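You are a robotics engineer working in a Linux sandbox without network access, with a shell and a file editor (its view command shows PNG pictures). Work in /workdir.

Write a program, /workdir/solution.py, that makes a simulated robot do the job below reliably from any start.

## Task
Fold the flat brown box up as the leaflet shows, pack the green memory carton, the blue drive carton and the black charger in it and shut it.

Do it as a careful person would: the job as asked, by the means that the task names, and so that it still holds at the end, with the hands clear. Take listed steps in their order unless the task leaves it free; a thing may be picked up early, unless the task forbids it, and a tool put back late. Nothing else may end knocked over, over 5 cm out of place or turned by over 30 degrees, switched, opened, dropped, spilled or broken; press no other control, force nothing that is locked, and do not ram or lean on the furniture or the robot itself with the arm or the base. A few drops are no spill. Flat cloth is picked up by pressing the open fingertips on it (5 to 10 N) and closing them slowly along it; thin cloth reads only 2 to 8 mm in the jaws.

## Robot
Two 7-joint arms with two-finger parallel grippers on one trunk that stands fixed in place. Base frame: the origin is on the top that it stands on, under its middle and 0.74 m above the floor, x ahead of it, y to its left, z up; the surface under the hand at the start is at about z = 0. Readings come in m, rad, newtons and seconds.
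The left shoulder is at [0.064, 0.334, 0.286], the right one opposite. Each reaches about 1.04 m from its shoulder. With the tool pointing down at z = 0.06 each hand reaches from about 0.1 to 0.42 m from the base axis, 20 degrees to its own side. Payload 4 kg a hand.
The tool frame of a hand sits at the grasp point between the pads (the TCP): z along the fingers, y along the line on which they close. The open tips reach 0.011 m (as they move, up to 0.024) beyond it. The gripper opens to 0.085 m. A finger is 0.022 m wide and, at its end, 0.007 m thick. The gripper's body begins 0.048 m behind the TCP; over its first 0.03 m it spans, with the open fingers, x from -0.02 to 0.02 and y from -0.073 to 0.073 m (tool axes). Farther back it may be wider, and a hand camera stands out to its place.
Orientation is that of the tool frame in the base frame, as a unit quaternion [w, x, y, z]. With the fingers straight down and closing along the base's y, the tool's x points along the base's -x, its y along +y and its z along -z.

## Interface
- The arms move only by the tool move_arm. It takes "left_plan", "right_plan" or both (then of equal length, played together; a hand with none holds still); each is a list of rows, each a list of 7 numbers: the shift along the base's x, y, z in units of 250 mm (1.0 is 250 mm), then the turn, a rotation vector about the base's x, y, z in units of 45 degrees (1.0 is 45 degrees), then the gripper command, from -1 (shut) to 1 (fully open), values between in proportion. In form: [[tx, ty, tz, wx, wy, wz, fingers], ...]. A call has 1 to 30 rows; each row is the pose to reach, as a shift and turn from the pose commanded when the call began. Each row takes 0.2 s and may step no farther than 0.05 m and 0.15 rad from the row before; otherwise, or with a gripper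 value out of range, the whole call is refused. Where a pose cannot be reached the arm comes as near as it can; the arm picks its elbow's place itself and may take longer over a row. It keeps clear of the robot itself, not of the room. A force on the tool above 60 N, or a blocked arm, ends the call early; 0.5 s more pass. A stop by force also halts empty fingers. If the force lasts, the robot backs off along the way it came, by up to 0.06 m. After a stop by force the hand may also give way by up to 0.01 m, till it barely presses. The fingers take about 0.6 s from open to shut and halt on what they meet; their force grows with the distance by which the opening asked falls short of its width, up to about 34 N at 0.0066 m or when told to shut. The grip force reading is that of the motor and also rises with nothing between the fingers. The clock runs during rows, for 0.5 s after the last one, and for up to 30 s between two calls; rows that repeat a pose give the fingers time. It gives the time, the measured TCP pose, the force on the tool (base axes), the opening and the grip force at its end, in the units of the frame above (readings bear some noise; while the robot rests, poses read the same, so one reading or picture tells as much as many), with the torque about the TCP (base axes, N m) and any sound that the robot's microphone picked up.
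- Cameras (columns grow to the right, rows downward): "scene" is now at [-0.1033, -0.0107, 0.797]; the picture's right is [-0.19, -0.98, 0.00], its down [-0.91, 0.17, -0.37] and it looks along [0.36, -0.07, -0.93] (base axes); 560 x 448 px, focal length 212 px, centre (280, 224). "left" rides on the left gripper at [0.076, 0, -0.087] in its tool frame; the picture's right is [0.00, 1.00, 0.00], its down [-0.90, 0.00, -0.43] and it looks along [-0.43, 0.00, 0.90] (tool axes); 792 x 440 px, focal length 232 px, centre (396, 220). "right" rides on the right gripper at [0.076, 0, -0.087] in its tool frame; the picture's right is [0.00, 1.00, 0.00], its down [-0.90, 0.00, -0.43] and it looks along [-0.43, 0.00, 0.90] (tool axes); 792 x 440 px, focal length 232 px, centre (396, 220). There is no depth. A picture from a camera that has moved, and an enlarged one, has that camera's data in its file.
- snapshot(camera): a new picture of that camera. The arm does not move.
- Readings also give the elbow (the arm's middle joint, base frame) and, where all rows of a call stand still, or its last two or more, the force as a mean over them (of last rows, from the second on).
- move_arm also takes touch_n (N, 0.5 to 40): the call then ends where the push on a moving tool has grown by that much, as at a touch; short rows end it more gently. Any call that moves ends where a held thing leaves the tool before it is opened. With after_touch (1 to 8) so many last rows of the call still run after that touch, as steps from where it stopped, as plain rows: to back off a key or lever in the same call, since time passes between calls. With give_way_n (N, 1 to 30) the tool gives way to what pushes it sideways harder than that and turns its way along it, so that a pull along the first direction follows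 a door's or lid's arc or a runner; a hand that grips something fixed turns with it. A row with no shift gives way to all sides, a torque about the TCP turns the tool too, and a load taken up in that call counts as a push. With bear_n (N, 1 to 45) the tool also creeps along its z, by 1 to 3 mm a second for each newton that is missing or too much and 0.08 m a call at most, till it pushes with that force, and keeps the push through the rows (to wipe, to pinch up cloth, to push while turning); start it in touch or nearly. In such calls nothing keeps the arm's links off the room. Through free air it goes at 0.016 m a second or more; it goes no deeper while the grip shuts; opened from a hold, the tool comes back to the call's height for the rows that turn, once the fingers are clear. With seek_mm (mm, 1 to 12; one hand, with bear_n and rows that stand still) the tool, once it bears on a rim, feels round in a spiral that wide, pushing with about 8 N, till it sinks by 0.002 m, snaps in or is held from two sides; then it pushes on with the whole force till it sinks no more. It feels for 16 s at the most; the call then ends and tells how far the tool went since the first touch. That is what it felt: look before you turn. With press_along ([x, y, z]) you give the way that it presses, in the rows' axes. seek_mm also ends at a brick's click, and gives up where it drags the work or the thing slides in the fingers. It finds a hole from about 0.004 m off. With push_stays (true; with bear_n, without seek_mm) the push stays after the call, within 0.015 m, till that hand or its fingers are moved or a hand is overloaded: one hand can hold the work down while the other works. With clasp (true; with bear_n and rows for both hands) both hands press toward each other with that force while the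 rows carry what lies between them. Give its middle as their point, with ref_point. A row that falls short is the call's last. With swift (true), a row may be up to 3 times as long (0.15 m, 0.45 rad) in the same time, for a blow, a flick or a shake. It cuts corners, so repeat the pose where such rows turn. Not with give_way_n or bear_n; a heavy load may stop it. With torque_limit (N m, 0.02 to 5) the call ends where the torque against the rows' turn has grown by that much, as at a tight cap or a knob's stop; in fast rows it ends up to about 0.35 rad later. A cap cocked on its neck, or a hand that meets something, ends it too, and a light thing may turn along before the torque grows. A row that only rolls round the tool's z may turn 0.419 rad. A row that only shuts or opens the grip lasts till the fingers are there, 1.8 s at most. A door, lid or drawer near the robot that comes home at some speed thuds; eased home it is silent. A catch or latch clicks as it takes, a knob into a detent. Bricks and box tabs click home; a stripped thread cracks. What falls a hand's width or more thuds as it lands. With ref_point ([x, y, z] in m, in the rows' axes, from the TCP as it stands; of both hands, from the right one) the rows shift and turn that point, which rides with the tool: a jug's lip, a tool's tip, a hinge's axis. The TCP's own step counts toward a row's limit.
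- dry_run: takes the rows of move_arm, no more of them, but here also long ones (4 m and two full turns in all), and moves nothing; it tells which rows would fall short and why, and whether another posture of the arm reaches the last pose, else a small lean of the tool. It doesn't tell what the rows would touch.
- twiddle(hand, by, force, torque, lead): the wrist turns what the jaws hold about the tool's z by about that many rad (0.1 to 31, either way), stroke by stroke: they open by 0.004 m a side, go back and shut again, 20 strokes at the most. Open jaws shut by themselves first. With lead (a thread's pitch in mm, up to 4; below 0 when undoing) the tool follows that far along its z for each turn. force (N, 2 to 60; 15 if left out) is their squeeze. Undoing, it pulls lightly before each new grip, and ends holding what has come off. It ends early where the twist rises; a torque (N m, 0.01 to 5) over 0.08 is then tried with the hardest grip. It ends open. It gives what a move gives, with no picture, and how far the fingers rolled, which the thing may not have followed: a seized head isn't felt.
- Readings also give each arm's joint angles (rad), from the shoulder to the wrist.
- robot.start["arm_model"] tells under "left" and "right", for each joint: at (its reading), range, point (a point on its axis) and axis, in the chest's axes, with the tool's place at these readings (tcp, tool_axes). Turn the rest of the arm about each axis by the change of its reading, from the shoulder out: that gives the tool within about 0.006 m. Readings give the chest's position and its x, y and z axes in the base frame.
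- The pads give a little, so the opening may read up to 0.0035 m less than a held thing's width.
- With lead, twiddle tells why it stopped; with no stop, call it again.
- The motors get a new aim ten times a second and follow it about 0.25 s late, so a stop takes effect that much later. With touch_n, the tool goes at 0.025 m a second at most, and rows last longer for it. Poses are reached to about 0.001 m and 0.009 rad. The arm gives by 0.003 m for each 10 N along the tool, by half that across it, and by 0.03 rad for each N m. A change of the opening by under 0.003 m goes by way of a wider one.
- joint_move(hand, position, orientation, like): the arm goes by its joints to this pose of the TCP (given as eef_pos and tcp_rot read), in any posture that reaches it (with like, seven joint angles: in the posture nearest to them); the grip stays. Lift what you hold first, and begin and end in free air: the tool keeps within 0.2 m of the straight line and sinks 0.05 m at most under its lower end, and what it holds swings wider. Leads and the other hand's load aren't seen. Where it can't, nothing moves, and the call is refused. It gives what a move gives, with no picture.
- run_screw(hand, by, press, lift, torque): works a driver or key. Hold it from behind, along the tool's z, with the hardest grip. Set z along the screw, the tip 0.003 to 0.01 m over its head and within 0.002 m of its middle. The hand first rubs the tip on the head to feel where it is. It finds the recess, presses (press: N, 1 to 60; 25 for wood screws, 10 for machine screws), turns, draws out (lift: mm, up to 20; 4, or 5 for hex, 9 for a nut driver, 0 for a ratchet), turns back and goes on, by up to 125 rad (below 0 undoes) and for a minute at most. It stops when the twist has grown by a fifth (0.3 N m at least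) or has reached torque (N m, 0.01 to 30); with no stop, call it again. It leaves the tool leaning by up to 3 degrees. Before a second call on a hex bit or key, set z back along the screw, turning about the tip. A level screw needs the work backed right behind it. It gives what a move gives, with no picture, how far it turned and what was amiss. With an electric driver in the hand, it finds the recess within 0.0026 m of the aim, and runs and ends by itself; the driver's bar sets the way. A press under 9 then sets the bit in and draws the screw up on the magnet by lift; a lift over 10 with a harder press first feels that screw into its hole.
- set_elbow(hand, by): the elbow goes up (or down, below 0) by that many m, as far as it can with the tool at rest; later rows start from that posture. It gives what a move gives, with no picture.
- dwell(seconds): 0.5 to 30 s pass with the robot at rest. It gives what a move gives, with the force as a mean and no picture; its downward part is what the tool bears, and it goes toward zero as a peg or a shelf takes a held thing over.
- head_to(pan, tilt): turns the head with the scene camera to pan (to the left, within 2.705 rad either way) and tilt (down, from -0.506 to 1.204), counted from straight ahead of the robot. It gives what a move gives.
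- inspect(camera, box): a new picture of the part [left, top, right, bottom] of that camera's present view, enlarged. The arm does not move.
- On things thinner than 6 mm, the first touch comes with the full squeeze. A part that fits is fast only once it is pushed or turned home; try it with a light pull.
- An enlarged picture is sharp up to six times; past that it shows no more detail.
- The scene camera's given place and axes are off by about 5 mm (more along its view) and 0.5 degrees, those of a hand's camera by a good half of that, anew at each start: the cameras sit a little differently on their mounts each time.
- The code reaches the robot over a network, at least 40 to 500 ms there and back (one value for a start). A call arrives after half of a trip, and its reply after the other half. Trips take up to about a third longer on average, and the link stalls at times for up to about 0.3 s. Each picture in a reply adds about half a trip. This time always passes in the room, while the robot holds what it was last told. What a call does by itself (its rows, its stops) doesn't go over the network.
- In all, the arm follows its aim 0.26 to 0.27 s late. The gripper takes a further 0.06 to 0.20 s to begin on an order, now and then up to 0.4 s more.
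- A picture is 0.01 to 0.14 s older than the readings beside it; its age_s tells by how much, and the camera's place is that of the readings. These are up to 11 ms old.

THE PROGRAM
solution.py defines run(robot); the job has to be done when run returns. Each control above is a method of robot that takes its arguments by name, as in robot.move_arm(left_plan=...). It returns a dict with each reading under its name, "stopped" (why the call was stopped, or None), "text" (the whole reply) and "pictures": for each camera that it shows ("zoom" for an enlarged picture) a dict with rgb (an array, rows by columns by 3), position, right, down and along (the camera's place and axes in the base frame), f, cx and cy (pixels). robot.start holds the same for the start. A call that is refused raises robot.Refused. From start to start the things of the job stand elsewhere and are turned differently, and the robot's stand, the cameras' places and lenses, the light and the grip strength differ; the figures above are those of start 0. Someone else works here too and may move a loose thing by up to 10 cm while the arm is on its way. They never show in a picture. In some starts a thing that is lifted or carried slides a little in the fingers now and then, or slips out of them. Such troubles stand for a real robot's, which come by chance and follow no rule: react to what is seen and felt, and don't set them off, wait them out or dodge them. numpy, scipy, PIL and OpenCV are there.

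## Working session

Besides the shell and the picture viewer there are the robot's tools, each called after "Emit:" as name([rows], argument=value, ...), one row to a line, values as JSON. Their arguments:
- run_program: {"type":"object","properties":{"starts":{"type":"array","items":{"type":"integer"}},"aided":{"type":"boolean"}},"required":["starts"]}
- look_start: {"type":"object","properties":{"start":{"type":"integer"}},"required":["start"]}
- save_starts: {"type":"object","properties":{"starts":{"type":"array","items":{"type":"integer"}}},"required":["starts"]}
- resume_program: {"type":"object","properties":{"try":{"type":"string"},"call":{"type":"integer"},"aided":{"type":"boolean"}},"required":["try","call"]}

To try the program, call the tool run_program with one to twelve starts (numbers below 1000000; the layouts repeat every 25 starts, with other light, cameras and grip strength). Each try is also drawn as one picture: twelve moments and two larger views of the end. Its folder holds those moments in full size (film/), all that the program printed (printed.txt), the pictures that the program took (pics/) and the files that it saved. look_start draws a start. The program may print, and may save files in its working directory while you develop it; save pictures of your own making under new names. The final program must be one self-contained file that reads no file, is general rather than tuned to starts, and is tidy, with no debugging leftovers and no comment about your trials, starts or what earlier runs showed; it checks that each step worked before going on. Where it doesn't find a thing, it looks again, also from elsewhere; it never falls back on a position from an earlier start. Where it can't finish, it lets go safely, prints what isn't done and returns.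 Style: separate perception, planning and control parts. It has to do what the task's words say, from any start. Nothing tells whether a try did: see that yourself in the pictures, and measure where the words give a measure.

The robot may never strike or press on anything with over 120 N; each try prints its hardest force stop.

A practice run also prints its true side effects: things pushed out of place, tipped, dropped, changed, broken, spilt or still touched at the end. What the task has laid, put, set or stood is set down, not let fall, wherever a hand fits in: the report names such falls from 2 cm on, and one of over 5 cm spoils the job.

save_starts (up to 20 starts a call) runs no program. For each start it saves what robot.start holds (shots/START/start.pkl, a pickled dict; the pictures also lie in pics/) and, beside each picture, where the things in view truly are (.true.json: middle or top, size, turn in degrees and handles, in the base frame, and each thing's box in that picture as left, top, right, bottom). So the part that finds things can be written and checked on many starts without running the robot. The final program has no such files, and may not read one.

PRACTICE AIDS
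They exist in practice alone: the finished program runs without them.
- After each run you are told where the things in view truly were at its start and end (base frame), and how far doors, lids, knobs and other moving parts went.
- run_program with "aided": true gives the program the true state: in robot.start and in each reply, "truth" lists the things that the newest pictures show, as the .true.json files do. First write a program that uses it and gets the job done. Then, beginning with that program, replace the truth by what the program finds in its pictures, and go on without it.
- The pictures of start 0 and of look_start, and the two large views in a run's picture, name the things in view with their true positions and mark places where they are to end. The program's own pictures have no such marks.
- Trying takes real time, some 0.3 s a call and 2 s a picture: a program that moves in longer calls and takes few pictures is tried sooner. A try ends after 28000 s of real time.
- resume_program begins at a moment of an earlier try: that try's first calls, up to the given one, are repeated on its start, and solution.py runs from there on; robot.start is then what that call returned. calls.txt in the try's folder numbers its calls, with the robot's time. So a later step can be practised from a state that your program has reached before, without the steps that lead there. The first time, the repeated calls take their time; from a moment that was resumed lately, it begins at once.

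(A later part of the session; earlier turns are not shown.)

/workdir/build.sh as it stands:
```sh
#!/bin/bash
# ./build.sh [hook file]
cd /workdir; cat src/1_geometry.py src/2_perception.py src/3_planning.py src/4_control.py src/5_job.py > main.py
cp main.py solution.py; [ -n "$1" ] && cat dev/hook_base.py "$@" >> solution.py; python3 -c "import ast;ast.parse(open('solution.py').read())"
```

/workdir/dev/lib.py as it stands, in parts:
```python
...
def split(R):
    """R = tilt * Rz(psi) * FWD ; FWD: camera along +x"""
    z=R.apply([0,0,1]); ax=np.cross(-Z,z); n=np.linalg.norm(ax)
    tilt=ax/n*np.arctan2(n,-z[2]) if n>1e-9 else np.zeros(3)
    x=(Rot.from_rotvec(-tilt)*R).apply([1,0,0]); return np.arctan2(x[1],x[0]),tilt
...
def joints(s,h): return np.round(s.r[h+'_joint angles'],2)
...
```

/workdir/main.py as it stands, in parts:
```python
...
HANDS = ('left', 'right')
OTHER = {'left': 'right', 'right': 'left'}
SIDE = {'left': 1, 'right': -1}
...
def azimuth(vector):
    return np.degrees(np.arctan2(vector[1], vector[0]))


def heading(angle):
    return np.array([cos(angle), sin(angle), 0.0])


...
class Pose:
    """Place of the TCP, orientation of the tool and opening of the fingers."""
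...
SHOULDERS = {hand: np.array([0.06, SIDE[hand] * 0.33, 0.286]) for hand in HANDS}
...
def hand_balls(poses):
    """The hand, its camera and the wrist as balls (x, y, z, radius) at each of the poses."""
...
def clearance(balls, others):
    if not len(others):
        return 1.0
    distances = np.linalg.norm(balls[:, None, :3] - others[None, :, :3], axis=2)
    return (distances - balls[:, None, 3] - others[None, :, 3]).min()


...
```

Emit:
run_program(starts=[420,401,245,233,409,230], aided=true)

```text
start 420: the program ran to its end; ended at 880 s after 458 calls; force stops 0; side effects: none; picture: runs/078_start420/film.png
truly, at the start (base frame, m): flat brown box middle [0.142, 0.035, 0.002], turned -89.0 degrees; green memory carton middle [0.276, 0.434, 0.009], turned 126.0 degrees; flat brown box inside top [0.144, 0.035, 0.003], turned -89.0 degrees; blue drive carton middle [0.285, 0.317, 0.009], turned 18.0 degrees; black charger middle [0.027, -0.154, 0.012], turned -66.0 degrees; small screwdriver middle [0.231, 0.639, 0.076], turned -90.0 degrees; leaflet middle [0.533, 0.099, 0.133], turned -92.0 degrees; flat brown box lid flap middle [0.395, 0.039, 0.002], turned to 0.0 degrees (shut 90.0, open 0.0); duct tape middle [0.53, 0.51, 0.024], turned -90.0 degrees; flat brown box lid middle [0.316, 0.038, 0.002], turned to -0.0 degrees (shut 90.0, open 0.0); screwdriver stand middle [0.23, 0.64, 0.023], turned -90.0 degrees; flat brown box left lid wing middle [0.317, 0.151, 0.002], turned to 0.0 degrees (shut 90.0, open 0.0); flat brown box right lid wing middle [0.32, -0.076, 0.002], turned to 0.0 degrees (shut 90.0, open 0.0); flat brown box back wall middle [0.232, 0.036, 0.002], turned to -0.0 degrees (shut 90.0, open 0.0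); flat brown box left back ear middle [0.229, 0.16, 0.002], turned to 0.0 degrees (shut 90.0, open 0.0); flat brown box right back ear middle [0.233, -0.088, 0.002], turned to 0.0 degrees (shut 90.0, open 0.0)
truly, at the end (base frame, m): flat brown box middle [0.252, 0.126, 0.002], turned 179.0 degrees; flat brown box inside top [0.252, 0.125, 0.003], turned 179.0 degrees; flat brown box wall top middle [0.254, 0.19, 0.047], turned to 85.4 degrees (shut 90.0, open 0.0); flat brown box front wall middle [0.254, 0.193, 0.024], turned to 89.4 degrees (shut 90.0, open 0.0); flat brown box inner wall middle [0.254, 0.186, 0.025], turned to 93.6 degrees (shut 90.0, open 0.0); flat brown box lid flap middle [0.253, 0.182, 0.026], turned to 85.9 degrees (shut 90.0, open 0.0); flat brown box left lid wing middle [0.349, 0.12, 0.029], turned to 91.2 degrees (shut 90.0, open 0.0); flat brown box left side middle [0.354, 0.124, 0.024], turned to 90.2 degrees (shut 90.0, open 0.0); flat brown box lid middle [0.252, 0.119, 0.045], turned to 93.7 degrees (shut 90.0, open 0.0); hole punch lever middle [0.52, -0.392, 0.058], turned to -0.0 degrees (shut 0.0, open 16.0); leaflet middle [0.534, 0.099, 0.133], turned -92.0 degrees; rubber stamp middle [0.56, -0.25, 0.039], turned -110.0 degrees; hole punch middle [0.53, -0.39, 0.019], turned -82.0 degrees; flat brown box back wall middle [0.251, 0.059, 0.024], turned to 87.3 degrees (shut 90.0, open 0.0); flat brown box right lid wing middle [0.157, 0.124, 0.029], turned to 94.8 degrees (shut 90.0, open 0.0); flat brown box right side middle [0.151, 0.128, 0.024], turned to 89.5 degrees (shut 90.0, open 0.0)
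truly, parts that move: flat brown box lid flap turns from 90 (shut) to 0 (open) degrees: 0 at the start, 0 to 117.8 on the way, 85.9 at the end; flat brown box lid turns from 90 (shut) to 0 (open) degrees: -0 at the start, -0.1 to 93.7 on the way, 93.7 at the end; flat brown box left lid wing turns from 90 (shut) to 0 (open) degrees: 0 at the start, -0.1 to 155 on the way, 91.2 at the end; flat brown box right lid wing turns from 90 (shut) to 0 (open) degrees: 0 at the start, -0.1 to 160.7 on the way, 94.8 at the end; flat brown box back wall turns from 90 (shut) to 0 (open) degrees: -0 at the start, -0.4 to 90.6 on the way, 87.3 at the end; flat brown box left back ear turns from 90 (shut) to 0 (open) degrees: 0 at the start, -4.1 to 151.5 on the way, 89.4 at the end; flat brown box right back ear turns from 90 (shut) to 0 (open) degrees: 0 at the start, -2.6 to 149.6 on the way, 89.4 at the end; hole punch lever turns from 0 (shut) to 16 (open) degrees: -0 at the start, -0 to -0 on the way, -0 at the end
pack the blue drive carton: the fingers did not get a square grip on the blue drive carton
DONE t880 r1102 {'lf': 85.9, 'l': 93.7, 'bw': 87.3, 'iw': 93.6}

start 401: the program ran to its end; ended at 943 s after 434 calls; force stops 0; side effects: none; picture: runs/078_start401/film.png
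truly, at the start (base frame, m): flat brown box middle [0.088, 0.159, 0.002], turned -88.0 degrees; green memory carton middle [0.188, 0.557, 0.009], turned 48.0 degrees; flat brown box inside top [0.089, 0.159, 0.003], turned -88.0 degrees; blue drive carton middle [0.221, 0.392, 0.009], turned -35.0 degrees; black charger middle [0.221, -0.043, 0.012], turned -50.0 degrees; duct tape middle [0.53, 0.61, 0.024], turned -90.0 degrees; leaflet middle [0.527, 0.172, 0.133], turned -89.0 degrees; flat brown box right lid wing middle [0.268, 0.052, 0.002], turned to 0.0 degrees (shut 90.0, open 0.0); flat brown box lid flap middle [0.34, 0.169, 0.002], turned to 0.0 degrees (shut 90.0, open 0.0); small screwdriver middle [0.231, 0.739, 0.076], turned -90.0 degrees; flat brown box lid middle [0.261, 0.166, 0.002], turned to -0.0 degrees (shut 90.0, open 0.0); flat brown box right back ear middle [0.181, 0.039, 0.002], turned to 0.0 degrees (shut 90.0, open 0.0); flat brown box back wall middle [0.177, 0.163, 0.002], turned to -0.0 degrees (shut 90.0, open 0.0); screwdriver stand middle [0.23, 0.74, 0.023], turned -90.0 degrees; flat brown box left lid wing middle [0.259, 0.28, 0.002], turned to 0.0 degrees (shut 90.0, open 0.0); rubber stamp middle [0.56, -0.15, 0.039], turned -110.0 degrees
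truly, at the end (base frame, m): flat brown box inside top [0.252, 0.117, 0.003], turned 179.0 degrees; flat brown box wall top middle [0.253, 0.183, 0.047], turned to 87.1 degrees (shut 90.0, open 0.0); hole punch lever middle [0.52, -0.292, 0.058], turned to -0.0 degrees (shut 0.0, open 16.0); leaflet middle [0.527, 0.172, 0.133], turned -89.0 degrees; flat brown box front wall middle [0.253, 0.186, 0.024], turned to 89.3 degrees (shut 90.0, open 0.0); flat brown box inner wall middle [0.253, 0.179, 0.025], turned to 92.0 degrees (shut 90.0, open 0.0); flat brown box lid flap middle [0.253, 0.175, 0.022], turned to 84.8 degrees (shut 90.0, open 0.0); flat brown box left side middle [0.353, 0.118, 0.024], turned to 89.9 degrees (shut 90.0, open 0.0); flat brown box left lid wing middle [0.348, 0.113, 0.026], turned to 92.0 degrees (shut 90.0, open 0.0); flat brown box lid middle [0.252, 0.113, 0.043], turned to 94.9 degrees (shut 90.0, open 0.0); hole punch middle [0.53, -0.29, 0.019], turned -82.0 degrees; rubber stamp middle [0.56, -0.15, 0.039], turned -110.0 degrees; flat brown box back wall middle [0.251, 0.052, 0.024], turned to 88.1 degrees (shut 90.0, open 0.0); flat brown box right lid wing middle [0.156, 0.116, 0.026], turned to 93.5 degrees (shut 90.0, open 0.0); flat brown box right side middle [0.15, 0.121, 0.024], turned to 89.6 degrees (shut 90.0, open 0.0); duct tape middle [0.53, 0.61, 0.024], turned -90.0 degrees
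truly, parts that move: flat brown box right lid wing turns from 90 (shut) to 0 (open) degrees: 0 at the start, 0 to 158.3 on the way, 93.5 at the end; flat brown box lid flap turns from 90 (shut) to 0 (open) degrees: 0 at the start, 0 to 117.8 on the way, 84.8 at the end; flat brown box lid turns from 90 (shut) to 0 (open) degrees: -0 at the start, -0.3 to 94.9 on the way, 94.9 at the end; flat brown box right back ear turns from 90 (shut) to 0 (open) degrees: 0 at the start, -0.8 to 153.3 on the way, 89.4 at the end; flat brown box back wall turns from 90 (shut) to 0 (open) degrees: -0 at the start, -0.1 to 90.6 on the way, 88.1 at the end; flat brown box left lid wing turns from 90 (shut) to 0 (open) degrees: 0 at the start, 0 to 156 on the way, 92 at the end; hole punch lever turns from 0 (shut) to 16 (open) degrees: -0 at the start, -0 to -0 on the way, -0 at the end; flat brown box left back ear turns from 90 (shut) to 0 (open) degrees: 0 at the start, -0.4 to 150.7 on the way, 89.4 at the end
DONE t941 r1155 {'lf': 84.8, 'l': 94.9, 'bw': 88.1, 'iw': 92.0}

start 245: the program ran to its end; ended at 1010 s after 448 calls; force stops 0; side effects: none; picture: runs/078_start245/film.png
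truly, at the start (base frame, m): flat brown box middle [0.142, 0.035, 0.002], turned -89.0 degrees; green memory carton middle [0.276, 0.434, 0.009], turned 126.0 degrees; flat brown box inside top [0.144, 0.035, 0.003], turned -89.0 degrees; blue drive carton middle [0.285, 0.317, 0.009], turned 18.0 degrees; black charger middle [0.027, -0.154, 0.012], turned -66.0 degrees; duct tape middle [0.53, 0.51, 0.024], turned -90.0 degrees; leaflet middle [0.533, 0.099, 0.133], turned -92.0 degrees; flat brown box lid flap middle [0.395, 0.039, 0.002], turned to 0.0 degrees (shut 90.0, open 0.0); flat brown box lid middle [0.316, 0.038, 0.002], turned to -0.0 degrees (shut 90.0, open 0.0); flat brown box right lid wing middle [0.32, -0.076, 0.002], turned to 0.0 degrees (shut 90.0, open 0.0); flat brown box left lid wing middle [0.317, 0.151, 0.002], turned to 0.0 degrees (shut 90.0, open 0.0); flat brown box back wall middle [0.232, 0.036, 0.002], turned to -0.0 degrees (shut 90.0, open 0.0); screwdriver stand middle [0.23, 0.64, 0.023], turned -90.0 degrees; flat brown box right back ear middle [0.233, -0.088, 0.002], turned to 0.0 degrees (shut 90.0, open 0.0); flat brown box left back ear middle [0.229, 0.16, 0.002], turned to 0.0 degrees (shut 90.0, open 0.0); leaflet middle [0.499, 0.93, 0.133], turned -90.0 degrees
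truly, at the end (base frame, m): flat brown box middle [0.251, 0.122, 0.002], turned 180.0 degrees; flat brown box inside top [0.251, 0.12, 0.003], turned 180.0 degrees; flat brown box wall top middle [0.252, 0.186, 0.047], turned to 88.6 degrees (shut 90.0, open 0.0); flat brown box front wall middle [0.252, 0.189, 0.024], turned to 89.3 degrees (shut 90.0, open 0.0); flat brown box lid flap middle [0.252, 0.177, 0.028], turned to 86.6 degrees (shut 90.0, open 0.0); flat brown box inner wall middle [0.252, 0.182, 0.025], turned to 90.5 degrees (shut 90.0, open 0.0); flat brown box left lid wing middle [0.348, 0.117, 0.03], turned to 91.2 degrees (shut 90.0, open 0.0); flat brown box left side middle [0.353, 0.121, 0.024], turned to 90.0 degrees (shut 90.0, open 0.0); flat brown box lid middle [0.251, 0.115, 0.046], turned to 92.9 degrees (shut 90.0, open 0.0); hole punch lever middle [0.52, -0.392, 0.058], turned to -0.0 degrees (shut 0.0, open 16.0); leaflet middle [0.534, 0.099, 0.133], turned -92.0 degrees; rubber stamp middle [0.56, -0.25, 0.039], turned -110.0 degrees; hole punch middle [0.53, -0.39, 0.019], turned -82.0 degrees; flat brown box back wall middle [0.251, 0.054, 0.024], turned to 87.2 degrees (shut 90.0, open 0.0); flat brown box right lid wing middle [0.155, 0.118, 0.03], turned to 90.6 degrees (shut 90.0, open 0.0); flat brown box right side middle [0.15, 0.123, 0.024], turned to 89.5 degrees (shut 90.0, open 0.0)
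truly, parts that move: flat brown box lid flap turns from 90 (shut) to 0 (open) degrees: 0 at the start, 0 to 119.1 on the way, 86.6 at the end; flat brown box lid turns from 90 (shut) to 0 (open) degrees: -0 at the start, -0.1 to 92.9 on the way, 92.9 at the end; flat brown box right lid wing turns from 90 (shut) to 0 (open) degrees: 0 at the start, 0 to 153.5 on the way, 90.6 at the end; flat brown box left lid wing turns from 90 (shut) to 0 (open) degrees: 0 at the start, 0 to 154.6 on the way, 91.2 at the end; flat brown box back wall turns from 90 (shut) to 0 (open) degrees: -0 at the start, -0.3 to 90.6 on the way, 87.2 at the end; flat brown box right back ear turns from 90 (shut) to 0 (open) degrees: 0 at the start, -5.1 to 152.6 on the way, 89.3 at the end; flat brown box left back ear turns from 90 (shut) to 0 (open) degrees: 0 at the start, -0.7 to 149.8 on the way, 89.4 at the end; hole punch lever turns from 0 (shut) to 16 (open) degrees: -0 at the start, -0 to -0 on the way, -0 at the end
DONE t1008 r1158 {'lf': 86.6, 'l': 92.9, 'bw': 87.2, 'iw': 90.5}

start 233: the program ran to its end; ended at 1010 s after 469 calls; force stops 0; side effects: none; picture: runs/078_start233/film.png
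truly, at the start (base frame, m): flat brown box middle [0.146, -0.141, 0.002], turned -87.0 degrees; green memory carton middle [0.13, 0.224, 0.009], turned -96.0 degrees; flat brown box inside top [0.148, -0.141, 0.003], turned -87.0 degrees; blue drive carton middle [0.181, 0.129, 0.009], turned 79.0 degrees; black charger middle [0.203, -0.407, 0.012], turned 162.0 degrees; rubber stamp middle [0.56, -0.45, 0.039], turned -110.0 degrees; hole punch lever middle [0.52, -0.592, 0.058], turned to -0.0 degrees (shut 0.0, open 16.0); leaflet middle [0.529, -0.175, 0.133], turned -91.0 degrees; flat brown box left lid wing middle [0.317, -0.019, 0.002], turned to 0.0 degrees (shut 90.0, open 0.0); hole punch middle [0.53, -0.59, 0.019], turned -82.0 degrees; flat brown box lid flap middle [0.399, -0.129, 0.002], turned to 0.0 degrees (shut 90.0, open 0.0); flat brown box lid middle [0.319, -0.133, 0.002], turned to -0.0 degrees (shut 90.0, open 0.0); flat brown box right lid wing middle [0.327, -0.246, 0.002], turned to 0.0 degrees (shut 90.0, open 0.0); flat brown box left back ear middle [0.229, -0.013, 0.002], turned to 0.0 degrees (shut 90.0, open 0.0); flat brown box back wall middle [0.236, -0.137, 0.002], turned to -0.0 degrees (shut 90.0, open 0.0); flat brown box right back ear middle [0.241, -0.261, 0.002], turned to 0.0 degrees (shut 90.0, open 0.0)
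truly, at the end (base frame, m): flat brown box inside top [0.249, 0.116, 0.003], turned 180.0 degrees; flat brown box wall top middle [0.249, 0.181, 0.047], turned to 88.4 degrees (shut 90.0, open 0.0); leaflet middle [0.529, -0.175, 0.133], turned -91.0 degrees; flat brown box front wall middle [0.249, 0.184, 0.024], turned to 89.3 degrees (shut 90.0, open 0.0); flat brown box inner wall middle [0.249, 0.177, 0.025], turned to 90.7 degrees (shut 90.0, open 0.0); flat brown box lid flap middle [0.249, 0.173, 0.026], turned to 85.9 degrees (shut 90.0, open 0.0); small screwdriver middle [0.231, 0.439, 0.076], turned -90.0 degrees; flat brown box left lid wing middle [0.346, 0.112, 0.029], turned to 90.3 degrees (shut 90.0, open 0.0); flat brown box left side middle [0.35, 0.117, 0.024], turned to 89.9 degrees (shut 90.0, open 0.0); flat brown box lid middle [0.249, 0.11, 0.046], turned to 93.6 degrees (shut 90.0, open 0.0); duct tape middle [0.53, 0.31, 0.024], turned -90.0 degrees; screwdriver stand middle [0.23, 0.44, 0.023], turned -90.0 degrees; flat brown box back wall middle [0.248, 0.05, 0.024], turned to 87.2 degrees (shut 90.0, open 0.0); flat brown box right lid wing middle [0.152, 0.113, 0.029], turned to 92.9 degrees (shut 90.0, open 0.0); flat brown box right side middle [0.147, 0.118, 0.024], turned to 89.5 degrees (shut 90.0, open 0.0); rubber stamp middle [0.56, -0.45, 0.039], turned -110.0 degrees
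truly, parts that move: hole punch lever turns from 0 (shut) to 16 (open) degrees: -0 at the start, -0 to -0 on the way, -0 at the end; flat brown box left lid wing turns from 90 (shut) to 0 (open) degrees: 0 at the start, 0 to 153.5 on the way, 90.3 at the end; flat brown box lid flap turns from 90 (shut) to 0 (open) degrees: 0 at the start, 0 to 116.3 on the way, 85.9 at the end; flat brown box lid turns from 90 (shut) to 0 (open) degrees: -0 at the start, -0.1 to 93.6 on the way, 93.6 at the end; flat brown box right lid wing turns from 90 (shut) to 0 (open) degrees: 0 at the start, -0.2 to 157.3 on the way, 92.9 at the end; flat brown box left back ear turns from 90 (shut) to 0 (open) degrees: 0 at the start, -1.3 to 151.3 on the way, 89.4 at the end; flat brown box back wall turns from 90 (shut) to 0 (open) degrees: -0 at the start, -0.4 to 90.6 on the way, 87.2 at the end; flat brown box right back ear turns from 90 (shut) to 0 (open) degrees: 0 at the start, -4.1 to 145.9 on the way, 89.4 at the end
DONE t1008 r1156 {'lf': 85.9, 'l': 93.6, 'bw': 87.2, 'iw': 90.7}

start 409: the program ran to its end; ended at 1021 s after 454 calls; force stops 0; side effects: none; picture: runs/078_start409/film.png
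truly, at the start (base frame, m): flat brown box middle [0.218, 0.041, 0.002], turned 63.0 degrees; green memory carton middle [0.198, -0.202, 0.009], turned 48.0 degrees; flat brown box inside top [0.217, 0.041, 0.003], turned 63.0 degrees; blue drive carton middle [0.079, -0.191, 0.009], turned -17.0 degrees; black charger middle [0.229, 0.443, 0.012], turned -45.0 degrees; flat brown box inner wall middle [0.343, -0.024, 0.002], turned to -0.0 degrees (shut 90.0, open 0.0); flat brown box wall top middle [0.32, -0.012, 0.002], turned to -0.0 degrees (shut 90.0, open 0.0); flat brown box front wall middle [0.298, -0.001, 0.002], turned to -0.0 degrees (shut 90.0, open 0.0); flat brown box left front ear middle [0.243, -0.112, 0.002], turned to -0.0 degrees (shut 90.0, open 0.0); flat brown box right front ear middle [0.357, 0.108, 0.002], turned to -0.0 degrees (shut 90.0, open 0.0); flat brown box right side middle [0.276, 0.151, 0.002], turned to 0.0 degrees (shut 90.0, open 0.0); flat brown box left side middle [0.161, -0.07, 0.002], turned to 0.0 degrees (shut 90.0, open 0.0); flat brown box right back ear middle [0.197, 0.191, 0.002], turned to 0.0 degrees (shut 90.0, open 0.0)
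truly, at the end (base frame, m): flat brown box middle [0.256, -0.12, 0.002], turned 1.0 degrees; flat brown box inside top [0.256, -0.119, 0.003], turned 1.0 degrees; flat brown box wall top middle [0.258, -0.184, 0.047], turned to 88.8 degrees (shut 90.0, open 0.0); flat brown box front wall middle [0.258, -0.187, 0.024], turned to 89.3 degrees (shut 90.0, open 0.0); flat brown box lid flap middle [0.258, -0.176, 0.027], turned to 86.2 degrees (shut 90.0, open 0.0); flat brown box inner wall middle [0.258, -0.18, 0.025], turned to 90.3 degrees (shut 90.0, open 0.0); flat brown box right lid wing middle [0.353, -0.114, 0.029], turned to 90.5 degrees (shut 90.0, open 0.0); flat brown box right side middle [0.358, -0.118, 0.024], turned to 89.9 degrees (shut 90.0, open 0.0); flat brown box lid middle [0.256, -0.113, 0.046], turned to 93.4 degrees (shut 90.0, open 0.0); flat brown box back wall middle [0.255, -0.053, 0.024], turned to 87.2 degrees (shut 90.0, open 0.0); flat brown box left lid wing middle [0.16, -0.118, 0.029], turned to 93.6 degrees (shut 90.0, open 0.0); flat brown box left side middle [0.155, -0.123, 0.024], turned to 89.5 degrees (shut 90.0, open 0.0); screw rack middle [0.19, -0.455, 0.007], turned 90.0 degrees; screwdriver stand middle [0.07, -0.44, 0.023], turned 90.0 degrees
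truly, parts that move: flat brown box inner wall turns from 90 (shut) to 0 (open) degrees: -0 at the start, -6.3 to 110.7 on the way, 90.3 at the end; flat brown box wall top turns from 90 (shut) to 0 (open) degrees: -0 at the start, -0 to 99 on the way, 88.8 at the end; flat brown box front wall turns from 90 (shut) to 0 (open) degrees: -0 at the start, -0.1 to 91.1 on the way, 89.3 at the end; flat brown box left front ear turns from 90 (shut) to 0 (open) degrees: -0 at the start, -4.4 to 146.3 on the way, 89.6 at the end; flat brown box right front ear turns from 90 (shut) to 0 (open) degrees: -0 at the start, -3.4 to 147.4 on the way, 89.6 at the end; flat brown box right side turns from 90 (shut) to 0 (open) degrees: 0 at the start, 0 to 136.1 on the way, 89.9 at the end; flat brown box left side turns from 90 (shut) to 0 (open) degrees: 0 at the start, 0 to 136.6 on the way, 89.5 at the end; flat brown box right back ear turns from 90 (shut) to 0 (open) degrees: 0 at the start, -3.4 to 151.7 on the way, 89.4 at the end
clear the bench: the fingers did not get a square grip on the green memory carton
DONE t1018 r1164 {'iw': 90.3, 'bw': 87.2, 'l': 93.4, 'lf': 86.2}

start 230: the program ran to its end; ended at 1000 s after 506 calls; force stops 0; side effects: none; picture: runs/078_start230/film.png
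truly, at the start (base frame, m): flat brown box middle [0.161, -0.072, 0.002], turned -106.0 degrees; green memory carton middle [0.093, 0.216, 0.009], turned -78.0 degrees; flat brown box inside top [0.163, -0.072, 0.003], turned -106.0 degrees; blue drive carton middle [0.215, 0.265, 0.009], turned 70.0 degrees; black charger middle [0.239, -0.31, 0.012], turned 141.0 degrees; leaflet middle [0.534, 0.045, 0.133], turned -87.0 degrees; flat brown box lid flap middle [0.404, -0.143, 0.002], turned to 0.0 degrees (shut 90.0, open 0.0); flat brown box lid middle [0.327, -0.12, 0.002], turned to -0.0 degrees (shut 90.0, open 0.0); flat brown box right lid wing middle [0.298, -0.23, 0.002], turned to 0.0 degrees (shut 90.0, open 0.0); flat brown box left lid wing middle [0.362, -0.012, 0.002], turned to 0.0 degrees (shut 90.0, open 0.0); rubber stamp middle [0.56, -0.35, 0.039], turned -110.0 degrees; flat brown box back wall middle [0.247, -0.097, 0.002], turned to -0.0 degrees (shut 90.0, open 0.0); flat brown box right back ear middle [0.211, -0.216, 0.002], turned to 0.0 degrees (shut 90.0, open 0.0); flat brown box left back ear middle [0.281, 0.022, 0.002], turned to 0.0 degrees (shut 90.0, open 0.0); duct tape middle [0.53, 0.41, 0.024], turned -90.0 degrees; flat brown box left side middle [0.196, 0.047, 0.002], turned to 0.0 degrees (shut 90.0, open 0.0)
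truly, at the end (base frame, m): flat brown box middle [0.254, 0.119, 0.002], turned 180.0 degrees; flat brown box inside top [0.254, 0.117, 0.003], turned 180.0 degrees; flat brown box wall top middle [0.255, 0.183, 0.047], turned to 90.6 degrees (shut 90.0, open 0.0); flat brown box front wall middle [0.255, 0.186, 0.024], turned to 89.3 degrees (shut 90.0, open 0.0); flat brown box inner wall middle [0.255, 0.179, 0.024], turned to 88.5 degrees (shut 90.0, open 0.0); flat brown box lid flap middle [0.255, 0.174, 0.025], turned to 85.5 degrees (shut 90.0, open 0.0); flat brown box left side middle [0.356, 0.118, 0.024], turned to 90.2 degrees (shut 90.0, open 0.0); flat brown box left lid wing middle [0.35, 0.114, 0.028], turned to 93.3 degrees (shut 90.0, open 0.0); flat brown box lid middle [0.254, 0.112, 0.045], turned to 94.0 degrees (shut 90.0, open 0.0); rubber stamp middle [0.56, -0.35, 0.039], turned -110.0 degrees; duct tape middle [0.53, 0.41, 0.024], turned -90.0 degrees; flat brown box back wall middle [0.254, 0.051, 0.024], turned to 87.3 degrees (shut 90.0, open 0.0); leaflet middle [0.534, 0.045, 0.133], turned -87.0 degrees; hole punch lever middle [0.52, -0.491, 0.058], turned to -0.0 degrees (shut 0.0, open 16.0); flat brown box right lid wing middle [0.158, 0.115, 0.028], turned to 91.9 degrees (shut 90.0, open 0.0); flat brown box right side middle [0.153, 0.12, 0.024], turned to 89.5 degrees (shut 90.0, open 0.0)
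truly, parts that move: flat brown box lid flap turns from 90 (shut) to 0 (open) degrees: 0 at the start, 0 to 113.3 on the way, 85.5 at the end; flat brown box lid turns from 90 (shut) to 0 (open) degrees: -0 at the start, -0.1 to 94 on the way, 94 at the end; flat brown box right lid wing turns from 90 (shut) to 0 (open) degrees: 0 at the start, 0 to 156.2 on the way, 91.9 at the end; flat brown box left lid wing turns from 90 (shut) to 0 (open) degrees: 0 at the start, 0 to 158.6 on the way, 93.3 at the end; flat brown box back wall turns from 90 (shut) to 0 (open) degrees: -0 at the start, -0.2 to 90.6 on the way, 87.3 at the end; flat brown box right back ear turns from 90 (shut) to 0 (open) degrees: 0 at the start, -3.5 to 152.5 on the way, 89.4 at the end; flat brown box left back ear turns from 90 (shut) to 0 (open) degrees: 0 at the start, -1.4 to 151.8 on the way, 89.4 at the end; flat brown box left side turns from 90 (shut) to 0 (open) degrees: 0 at the start, 0 to 135 on the way, 90.2 at the end
clear the bench: the blue drive carton does not lie as it did
clear the bench: the item came down on something
clear the bench: the item came down on something
DONE t999 r1247 {'lf': 85.5, 'l': 94.0, 'bw': 87.3, 'iw': 88.5}
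```

```bash
cd /workdir; ./build.sh; cat > dev/swivel.py <<'E'
import sys,glob,pickle,numpy as np
sys.path.insert(0,'/workdir')
from main import *
def load(d):
    f=open(d+'/joints.pkl','rb'); R=[]
    while True:
        try: R.append(pickle.load(f))
        except EOFError: return R
def pose(v):
    w,x,y,z=v['tcp_rot']; return Pose(np.array(v['eef_pos']),Rotation.from_quat([x,y,z,w]),0)
def swivel(h,v):
    p=pose(v); S=SHOULDERS[h]; a=p.wrist-S; a/=np.linalg.norm(a); lat=heading(azimuth(a)+90); up=np.cross(a,lat); e=np.array(v['elbow'])-S
    return SIDE[h]*np.degrees(np.arctan2(e@lat,e@up))
if __name__=='__main__':
  lim=float(sys.argv[2])
  for d in sorted(glob.glob('/workdir/runs/%s*'%sys.argv[1])):
    mir=int(d.split('start')[1])%25 in (0,1,5,8,11,18,20); print(d[-12:],'mir' if mir else '')
    R=load(d); prev={h:0 for h in HANDS}; t0=0
    for n,name,step,fr,t,stop,hs,V in R:
        for h in HANDS:
            s=swivel(h,V[h]); m=OTHER[h] if mir else h
            if abs(s-prev[h])>lim:
                print('  %d %s %s %s dt%.1f %s%s %.0f->%.0f ey%.2f j%s %s'%(n,step[-16:],fr[0] if fr else '',name[:4],t-t0,m[0].upper(),'' if h in hs else '(idle)',prev[h],s,SIDE[h]*V[h]['elbow'][1],np.round(V[h]['joint angles'][:3],1),(stop or '')[:40]))
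            prev[h]=s
        t0=t
    w='right' if mir else 'left'
    print('  max wall-side elbow y %.3f'%max(SIDE[w]*V[w]['elbow'][1] for *_,V in R[3:]))
E
python3 dev/swivel.py 078 16
```

```text
078_start230 mir
  1   dwel dt1.1 L(idle) 0->18 ey0.36 j[-0.2  0.4 -0.8] 
  67 clear the bench take:1783 move dt16.1 R 2->30 ey0.42 j[-0.3  0.8 -0.7] 
  76 clear the bench look:1649 move dt6.3 R 39->0 ey0.32 j[0.3 0.1 0.1] 
  80 clear the bench take:1783 move dt16.7 R 0->20 ey0.17 j[ 0.8  0.6 -0.6] 
  85 clear the bench set_down:1801 move dt6.3 R 19->-3 ey0.39 j[-0.3  0.4  0.2] 
  152 up the left side slide_box:1926 move dt8.7 L 1->30 ey0.12 j[ 0.9  0.7 -0.8] 
  157 up the left side slide_box:1931 move dt6.6 L 29->4 ey0.17 j[ 0.8  0.6 -0.1] 
  195  right front ear look:1649 move dt3.8 L -20->-2 ey0.31 j[0.5 0.1 0.4] 
  253 e the front wall slide_box:1931 move dt4.2 L 0->17 ey0.16 j[ 0.7  0.8 -0.4] 
  260 e the front wall hold:1962 move dt5.0 L 2->36 ey0.32 j[ 0.1  0.9 -0.8] 
  272 e the front wall raise_front:2055 move dt3.4 R 8->42 ey0.61 j[-1.   0.9 -1. ] 
  276 e the front wall raise_front:2060 move dt5.0 R 40->19 ey0.25 j[ 0.4  0.6 -0.6] 
  281 e the front wall raise_front:2065 move dt1.3 L 41->19 ey0.27 j[ 0.3  0.6 -0.6] 
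  282 e the front wall look:1649 move dt3.9 R 29->12 ey0.38 j[-0.6  0.2 -0.9] 
  282 e the front wall look:1649 move dt3.9 L 19->2 ey0.33 j[ 0.1  0.1 -0.1] 
  288 ver and latch it hold:1962 move dt4.6 L 2->34 ey0.31 j[ 0.1  0.8 -0.8] 
  326 ver and latch it latch_front:2153 move dt1.3 L 41->16 ey0.26 j[ 0.3  0.6 -0.5] 
  427  box on its base stand_tray:2221 move dt2.6 R 3->53 ey0.63 j[-0.8  1.3 -0.9] 
  430  box on its base look:1649 move dt4.4 R 47->22 ey0.43 j[-0.8  0.3 -1.2] 
  431  box on its base look:1649 join dt3.8 R 22->2 ey0.33 j[ 0.2  0.1 -0. ] 
  max wall-side elbow y 0.336
078_start233 mir
  1   dwel dt1.2 L(idle) 0->-36 ey0.20 j[0.7 0.5 1.5] 
  2 look round face_the_room:1672 move dt6.4 L -36->-5 ey0.29 j[0.8 0.1 0.7] 
  60 clear the bench set_down:1801 move dt5.2 L 10->30 ey0.29 j[ 0.1  0.8 -0.7] 
  64 clear the bench look:1649 move dt6.5 L 29->0 ey0.32 j[0.3 0.1 0.1] 
  114 up the left side slide_box:1926 move dt8.5 L -1->20 ey0.13 j[ 1.   0.6 -0.6] 
  119 up the left side slide_box:1931 move dt6.9 L 20->-4 ey0.14 j[1.  0.6 0.1] 
  151  right front ear fold_ear:2021 move dt5.2 L -5->-23 ey0.10 j[0.9 0.7 0.6] 
  157  right front ear look:1649 move dt4.2 L -27->-5 ey0.29 j[0.7 0.1 0.6] 
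  234 e the front wall raise_front:2055 move dt3.6 R 11->48 ey0.63 j[-1.1  0.9 -1.1] 
  238 e the front wall raise_front:2060 move dt5.3 R 43->24 ey0.27 j[ 0.3  0.6 -0.7] 
  244 e the front wall look:1649 move dt4.1 R 37->19 ey0.42 j[-0.8  0.3 -1.1] 
  245 e the front wall look:1649 join dt3.9 R 19->1 ey0.33 j[ 0.1  0.1 -0.1] 
  390  box on its base stand_tray:2221 move dt2.9 R 2->52 ey0.64 j[-0.8  1.3 -0.9] 
  393  box on its base look:1649 move dt4.7 R 44->19 ey0.41 j[-0.8  0.3 -1.2] 
  394  box on its base look:1649 join dt3.9 R 19->2 ey0.33 j[ 0.2  0.1 -0. ] 
  max wall-side elbow y 0.622
078_start245 mir
  39 clear the bench look:1649 move dt6.5 L 12->-5 ey0.29 j[0.8 0.1 0.7] 
  57 p the right side slide_blank:1907 move dt5.7 L -6->-22 ey0.13 j[1.3 0.5 0.8] 
  96 up the left side slide_box:1931 move dt7.0 L 8->-13 ey0.11 j[1.2 0.6 0.4] 
  128  right front ear fold_ear:2021 move dt5.6 L -11->-41 ey0.03 j[1.1 0.9 1. ] 
  134  right front ear look:1649 move dt4.3 L -47->-10 ey0.27 j[1.1 0.2 1. ] 
  144 e right back ear fold_ear:2021 move dt5.4 L -10->-26 ey0.07 j[1.5 0.7 0.8] 
  150 e right back ear look:1649 move dt4.0 L -27->-9 ey0.27 j[1.  0.2 0.9] 
  165 e left front ear fold_ear:2026 move dt2.2 L 11->-9 ey0.19 j[1.3 0.4 0.5] 
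  211 e the front wall raise_front:2055 move dt3.7 R 10->47 ey0.63 j[-1.1  0.9 -1.1] 
  215 e the front wall raise_front:2060 move dt5.3 R 43->23 ey0.27 j[ 0.3  0.6 -0.7] 
  221 e the front wall look:1649 move dt4.1 R 35->18 ey0.41 j[-0.7  0.3 -1.1] 
  222 e the front wall look:1649 join dt3.9 R 18->2 ey0.33 j[ 0.2  0.1 -0. ] 
  368  box on its base stand_tray:2221 move dt2.8 R 2->51 ey0.63 j[-0.8  1.3 -0.9] 
  371  box on its base look:1649 move dt4.9 R 43->19 ey0.41 j[-0.7  0.3 -1.1] 
  372  box on its base look:1649 join dt4.0 R 19->1 ey0.33 j[ 0.2  0.1 -0. ] 
  396 lue drive carton set_down:1801 move dt4.3 R 0->-16 ey0.15 j[1.4 0.4 0.7] 
  405 he black charger take:1783 move dt11.0 R -6->-39 ey0.28 j[0.2 0.7 1.2] 
  410 he black charger set_down:1801 move dt7.0 R -38->-4 ey0.27 j[0.5 0.3 0.3] 
  max wall-side elbow y 0.318
078_start401 mir
  29 clear the bench take:1783 move dt19.5 R 3->25 ey0.17 j[ 0.7  0.7 -0.7] 
  34 clear the bench set_down:1801 move dt5.3 R 23->4 ey0.43 j[-0.6  0.4 -0.1] 
  43 p the right side slide_blank:1907 move dt4.8 L -6->-24 ey0.08 j[1.5 0.6 0.7] 
  82 up the left side slide_box:1931 move dt6.8 L 9->-11 ey0.12 j[1.2 0.6 0.4] 
  116  right front ear fold_ear:2021 move dt5.1 L -9->-39 ey0.04 j[1.1 0.9 1. ] 
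  122  right front ear look:1649 move dt4.1 L -43->-9 ey0.27 j[1.  0.2 1. ] 
  138 e right back ear look:1649 move dt3.8 L -25->-8 ey0.28 j[1.  0.2 0.9] 
  153 e left front ear fold_ear:2026 move dt1.6 L 11->-8 ey0.19 j[1.3 0.3 0.5] 
  199 e the front wall raise_front:2055 move dt3.7 R 10->47 ey0.62 j[-1.1  0.9 -1.1] 
  203 e the front wall raise_front:2060 move dt5.3 R 42->22 ey0.27 j[ 0.3  0.6 -0.7] 
  209 e the front wall look:1649 move dt4.0 R 37->18 ey0.41 j[-0.7  0.3 -1.1] 
  210 e the front wall look:1649 join dt3.8 R 18->2 ey0.33 j[ 0.1  0.1 -0.1] 
  353  box on its base stand_tray:2221 move dt2.6 R 4->50 ey0.63 j[-0.8  1.3 -0.9] 
  356  box on its base look:1649 move dt4.7 R 42->16 ey0.40 j[-0.7  0.3 -1. ] 
  396 he black charger set_down:1801 move dt4.0 R -10->-38 ey0.07 j[1.5 0.7 1.2] 
  400 he black charger look:1649 move dt4.2 R -37->-12 ey0.26 j[1.1 0.2 1.1] 
  max wall-side elbow y 0.317
078_start409 
  1   dwel dt1.2 L(idle) 0->39 ey0.48 j[-0.8  0.5 -1.4] 
  1   dwel dt1.2 R(idle) 0->18 ey0.32 j[ 0.1  0.4 -0.6] 
  2 look round face_the_room:1672 move dt6.4 L 39->8 ey0.36 j[-0.4  0.2 -0.6] 
  2 look round face_the_room:1672 move dt6.4 R 18->1 ey0.33 j[ 0.1  0.1 -0.1] 
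  9 ind the flat box survey:1688 move dt5.5 L 8->25 ey0.31 j[ 0.2  0.4 -1.1] 
  11 ind the flat box survey:1690 move dt4.5 L 25->8 ey0.36 j[-0.4  0.2 -0.6] 
  68 clear the bench take:1783 move dt10.6 R 4->30 ey0.23 j[ 0.4  0.7 -0.9] 
  73 clear the bench set_down:1801 move dt6.6 R 28->3 ey0.46 j[-0.7  0.5 -0.1] 
  91 p the right side look:1649 move dt4.2 R 23->4 ey0.34 j[-0.1  0.1 -0.3] 
  202 e the front wall slide_box:1931 move dt4.7 L 3->21 ey0.17 j[ 0.6  0.8 -0.5] 
  205 e the front wall look:1649 move dt3.8 L 23->3 ey0.33 j[-0.   0.1 -0.2] 
  209 e the front wall hold:1962 move dt6.5 L 3->32 ey0.30 j[ 0.1  0.8 -0.8] 
  221 e the front wall raise_front:2055 move dt3.8 R 5->35 ey0.58 j[-1.   0.8 -0.9] 
  225 e the front wall raise_front:2060 move dt5.4 R 37->14 ey0.23 j[ 0.5  0.6 -0.4] 
  230 e the front wall raise_front:2065 move dt1.4 L 37->21 ey0.28 j[ 0.2  0.6 -0.6] 
  231 e the front wall look:1649 move dt4.2 L 21->2 ey0.33 j[ 0.   0.1 -0.2] 
  236 ver and latch it hold:1962 move dt4.6 L 3->32 ey0.30 j[ 0.1  0.8 -0.8] 
  246 ver and latch it roll_inner_wall:2094 move dt2.4 R 20->39 ey0.61 j[-0.9  1.1 -0.8] 
  247 ver and latch it roll_inner_wall:2098 move dt6.9 R 39->7 ey0.22 j[ 0.5  0.6 -0.2] 
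  275 ver and latch it latch_front:2153 move dt1.3 L 36->20 ey0.28 j[ 0.2  0.6 -0.6] 
  276 ver and latch it look:1649 move dt4.2 L 20->3 ey0.34 j[ 0.   0.1 -0.2] 
  333 he left lid wing hold:1962 move dt3.4 R 4->21 ey0.20 j[ 0.5  0.9 -0.5] 
  347 he left lid wing look:1649 move dt4.0 R 21->4 ey0.34 j[-0.1  0.1 -0.3] 
  374  box on its base stand_tray:2221 move dt2.8 R 6->54 ey0.64 j[-0.8  1.3 -0.9] 
  377  box on its base look:1649 move dt4.9 R 51->31 ey0.47 j[-0.9  0.4 -1.4] 
  378  box on its base look:1649 join dt4.6 R 31->1 ey0.33 j[ 0.2  0.1 -0. ] 
  434 shut the lid shut_lid:2245 move dt4.0 R -22->-41 ey0.11 j[0.9 0.7 1.2] 
  450 shut the lid look:1649 move dt4.1 R -37->-16 ey0.24 j[1.2 0.2 1.2] 
  max wall-side elbow y 0.489
078_start420 mir
  58 p the right side slide_blank:1907 move dt5.3 L -6->-24 ey0.12 j[1.3 0.5 0.9] 
  95 up the left side slide_box:1931 move dt6.7 L 7->-15 ey0.11 j[1.2 0.6 0.5] 
  192 e the front wall slide_box:1931 move dt4.4 L 5->27 ey0.19 j[ 0.5  0.8 -0.6] 
  195 e the front wall look:1649 move dt3.5 L 28->5 ey0.35 j[-0.2  0.1 -0.4] 
  199 e the front wall hold:1962 move dt5.0 L 5->31 ey0.30 j[ 0.1  0.8 -0.7] 
  211 e the front wall raise_front:2055 move dt3.4 R 7->40 ey0.60 j[-1.   0.9 -1. ] 
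  215 e the front wall raise_front:2060 move dt5.1 R 39->17 ey0.25 j[ 0.4  0.6 -0.5] 
  221 e the front wall look:1649 move dt3.9 R 29->12 ey0.38 j[-0.5  0.2 -0.8] 
  221 e the front wall look:1649 move dt3.9 L 24->5 ey0.34 j[-0.1  0.1 -0.4] 
  227 ver and latch it hold:1962 move dt4.3 L 5->30 ey0.29 j[ 0.2  0.8 -0.7] 
  268 ver and latch it look:1649 move dt3.6 L 24->4 ey0.34 j[-0.1  0.1 -0.3] 
  366  box on its base stand_tray:2221 move dt2.5 R 3->52 ey0.63 j[-0.8  1.3 -0.9] 
  369  box on its base look:1649 move dt4.5 R 45->19 ey0.42 j[-0.8  0.3 -1.2] 
  370  box on its base look:1649 join dt3.7 R 19->0 ey0.32 j[ 0.2  0.1 -0. ] 
  407 lue drive carton set_down:1801 move dt7.0 R 18->-21 ey0.09 j[1.5 0.6 0.7] 
  455 shut the lid look:1649 move dt3.7 R -28->-11 ey0.26 j[1.1 0.2 1. ] 
  max wall-side elbow y 0.369
```

```bash
cd /workdir; cat > /tmp/a.py <<'E'
import sys; sys.path.insert(0,'/workdir/dev')
from swivel import *
def segs(h,v):
    p=pose(v); e=np.array(v['elbow']); t=np.linspace(0,1,12)[:,None]
    arm=np.column_stack([np.concatenate([e+(p.wrist-e)*t, SHOULDERS[h]+(e-SHOULDERS[h])*t]),np.full(24,0.046)])
    return np.concatenate([hand_balls([p]),arm])
for d in sorted(glob.glob('/workdir/runs/078*')):
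    mir=int(d.split('start')[1])%25 in (0,1,5,8,11,18,20); R=load(d); t0=0; print(d[-3:])
    L,Rr=('right','left') if mir else ('left','right'); worst={}
    for n,name,step,fr,t,stop,hs,V in R:
        c=clearance(segs('left',V['left']),segs('right',V['right']))
        if 'left front ear' in step and d[-3:] in('245','420') and name=='move_arm':
            print('  %d %s dt%.1f clr%.0f'%(n,fr[0] if fr else '',t-t0,c*1000),*['%s w%s d%.3f sw%.0f j%s'%(k,np.round(pose(V[h]).wrist,2),np.linalg.norm(pose(V[h]).wrist-SHOULDERS[h]),swivel(h,V[h]),np.round(V[h]['joint angles'],1)[[3,5,6]]) for k,h in(('L',L),('R',Rr))])
        if c<0.02 and c<worst.get(step,(1,))[0]: worst[step]=(c,fr[0])
        t0=t
    print('   ',{k[-14:]:'%.0f@%s'%(1000*v[0],v[1][-4:]) for k,v in worst.items()})
E
python3 /tmp/a.py
```

```text
230
    {'the front wall': '17@2061', 'r and latch it': '20@2098', ' the back wall': '17@2186', 'd the lid flap': '9@1994'}
233
    {'the front wall': '17@2061', 'r and latch it': '18@2110', ' the back wall': '18@2186', 'd the lid flap': '8@1994', 'shut the lid': '20@2252'}
245
  155 hold:1962 dt3.7 clr261 L w[ 0.22 -0.12  0.35] d0.272 sw-2 j[2.4 0.2 0.3] R w[0.36 0.27 0.52] d0.386 sw5 j[ 2.1  0.9 -0.3]
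  156 hold:1962 dt2.1 clr265 L w[ 0.22 -0.12  0.33] d0.270 sw9 j[ 2.4 -0.   0.4] R w[0.36 0.27 0.52] d0.386 sw5 j[ 2.1  0.9 -0.3]
  157 hold:1962 dt1.2 clr266 L w[ 0.22 -0.12  0.33] d0.268 sw10 j[ 2.4 -0.1  0.4] R w[0.36 0.27 0.52] d0.386 sw5 j[ 2.1  0.9 -0.3]
  160 fold_ear:2021 dt5.6 clr137 L w[ 0.22 -0.12  0.33] d0.268 sw11 j[ 2.4 -0.1  0.4] R w[0.41 0.13 0.33] d0.404 sw7 j[ 2.   0.7 -2. ]
  161 fold_ear:2022 dt5.1 clr25 L w[ 0.22 -0.12  0.33] d0.268 sw11 j[ 2.4 -0.1  0.4] R w[ 0.36 -0.01  0.33] d0.453 sw-1 j[ 1.8  0.9 -2.8]
  163 fold_ear:2024 dt3.0 clr82 L w[ 0.22 -0.12  0.33] d0.268 sw11 j[ 2.4 -0.1  0.4] R w[0.42 0.05 0.34] d0.462 sw3 j[ 1.8  0.9 -2.3]
  164 fold_ear:2025 dt1.5 clr81 L w[ 0.22 -0.12  0.33] d0.268 sw11 j[ 2.4 -0.1  0.4] R w[0.42 0.04 0.41] d0.475 sw4 j[ 1.8  1.  -2.4]
  165 fold_ear:2026 dt2.2 clr79 L w[ 0.22 -0.12  0.4 ] d0.288 sw-9 j[ 2.4  0.4 -0.1] R w[0.42 0.04 0.41] d0.476 sw3 j[ 1.8  1.  -2.4]
  166 look:1649 dt4.1 clr412 L w[ 0.36 -0.27  0.52] d0.384 sw-9 j[2.1 1.  0. ] R w[0.36 0.27 0.52] d0.385 sw4 j[ 2.1  0.9 -0.2]
    {'ight front ear': '11@2023', 'the front wall': '19@2061', 'r and latch it': '17@2098', ' the back wall': '18@2187', 'd the lid flap': '5@1994'}
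401
    {'ight front ear': '14@2023', 'the front wall': '18@2061', 'r and latch it': '17@2098', ' the back wall': '15@2186', 'd the lid flap': '5@1994'}
409
    {'the front wall': '19@2061', 'r and latch it': '19@2098', ' the back wall': '20@2186', 'd the lid flap': '7@1994'}
420
  155 hold:1962 dt3.0 clr261 L w[ 0.21 -0.11  0.35] d0.272 sw7 j[ 2.4  0.1 -1. ] R w[0.36 0.27 0.52] d0.386 sw0 j[ 2.1  0.9 -0.2]
  156 hold:1962 dt2.0 clr265 L w[ 0.21 -0.12  0.33] d0.268 sw7 j[ 2.4 -0.  -1. ] R w[0.36 0.27 0.52] d0.386 sw0 j[ 2.1  0.9 -0.2]
  157 hold:1962 dt0.8 clr266 L w[ 0.21 -0.12  0.33] d0.267 sw7 j[ 2.4 -0.  -1. ] R w[0.36 0.27 0.52] d0.386 sw0 j[ 2.1  0.9 -0.2]
  160 fold_ear:2021 dt4.6 clr139 L w[ 0.21 -0.12  0.33] d0.267 sw7 j[ 2.4 -0.  -1. ] R w[0.41 0.14 0.33] d0.400 sw-7 j[ 2.   0.7 -1.7]
  161 fold_ear:2022 dt4.6 clr22 L w[ 0.21 -0.12  0.33] d0.267 sw7 j[ 2.4 -0.  -1. ] R w[ 0.35 -0.01  0.33] d0.452 sw-16 j[ 1.9  1.  -2.5]
  163 fold_ear:2024 dt2.7 clr80 L w[ 0.21 -0.12  0.33] d0.267 sw7 j[ 2.4 -0.  -1. ] R w[0.42 0.04 0.33] d0.460 sw-11 j[ 1.8  0.9 -2.1]
  164 fold_ear:2025 dt1.2 clr80 L w[ 0.21 -0.12  0.33] d0.267 sw7 j[ 2.4 -0.  -1. ] R w[0.42 0.04 0.4 ] d0.475 sw-12 j[ 1.8  1.1 -2.1]
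  165 fold_ear:2026 dt1.0 clr82 L w[ 0.21 -0.12  0.39] d0.283 sw7 j[ 2.4  0.3 -1. ] R w[0.42 0.04 0.4 ] d0.475 sw-12 j[ 1.8  1.1 -2.1]
  166 look:1649 dt3.9 clr412 L w[ 0.36 -0.27  0.52] d0.390 sw2 j[ 2.1  1.  -0.2] R w[0.36 0.27 0.52] d0.382 sw0 j[ 2.1  0.9 -0.2]
    {'the front wall': '19@2061', 'r and latch it': '19@2110', ' the back wall': '14@2187', 'd the lid flap': '4@1994'}
```

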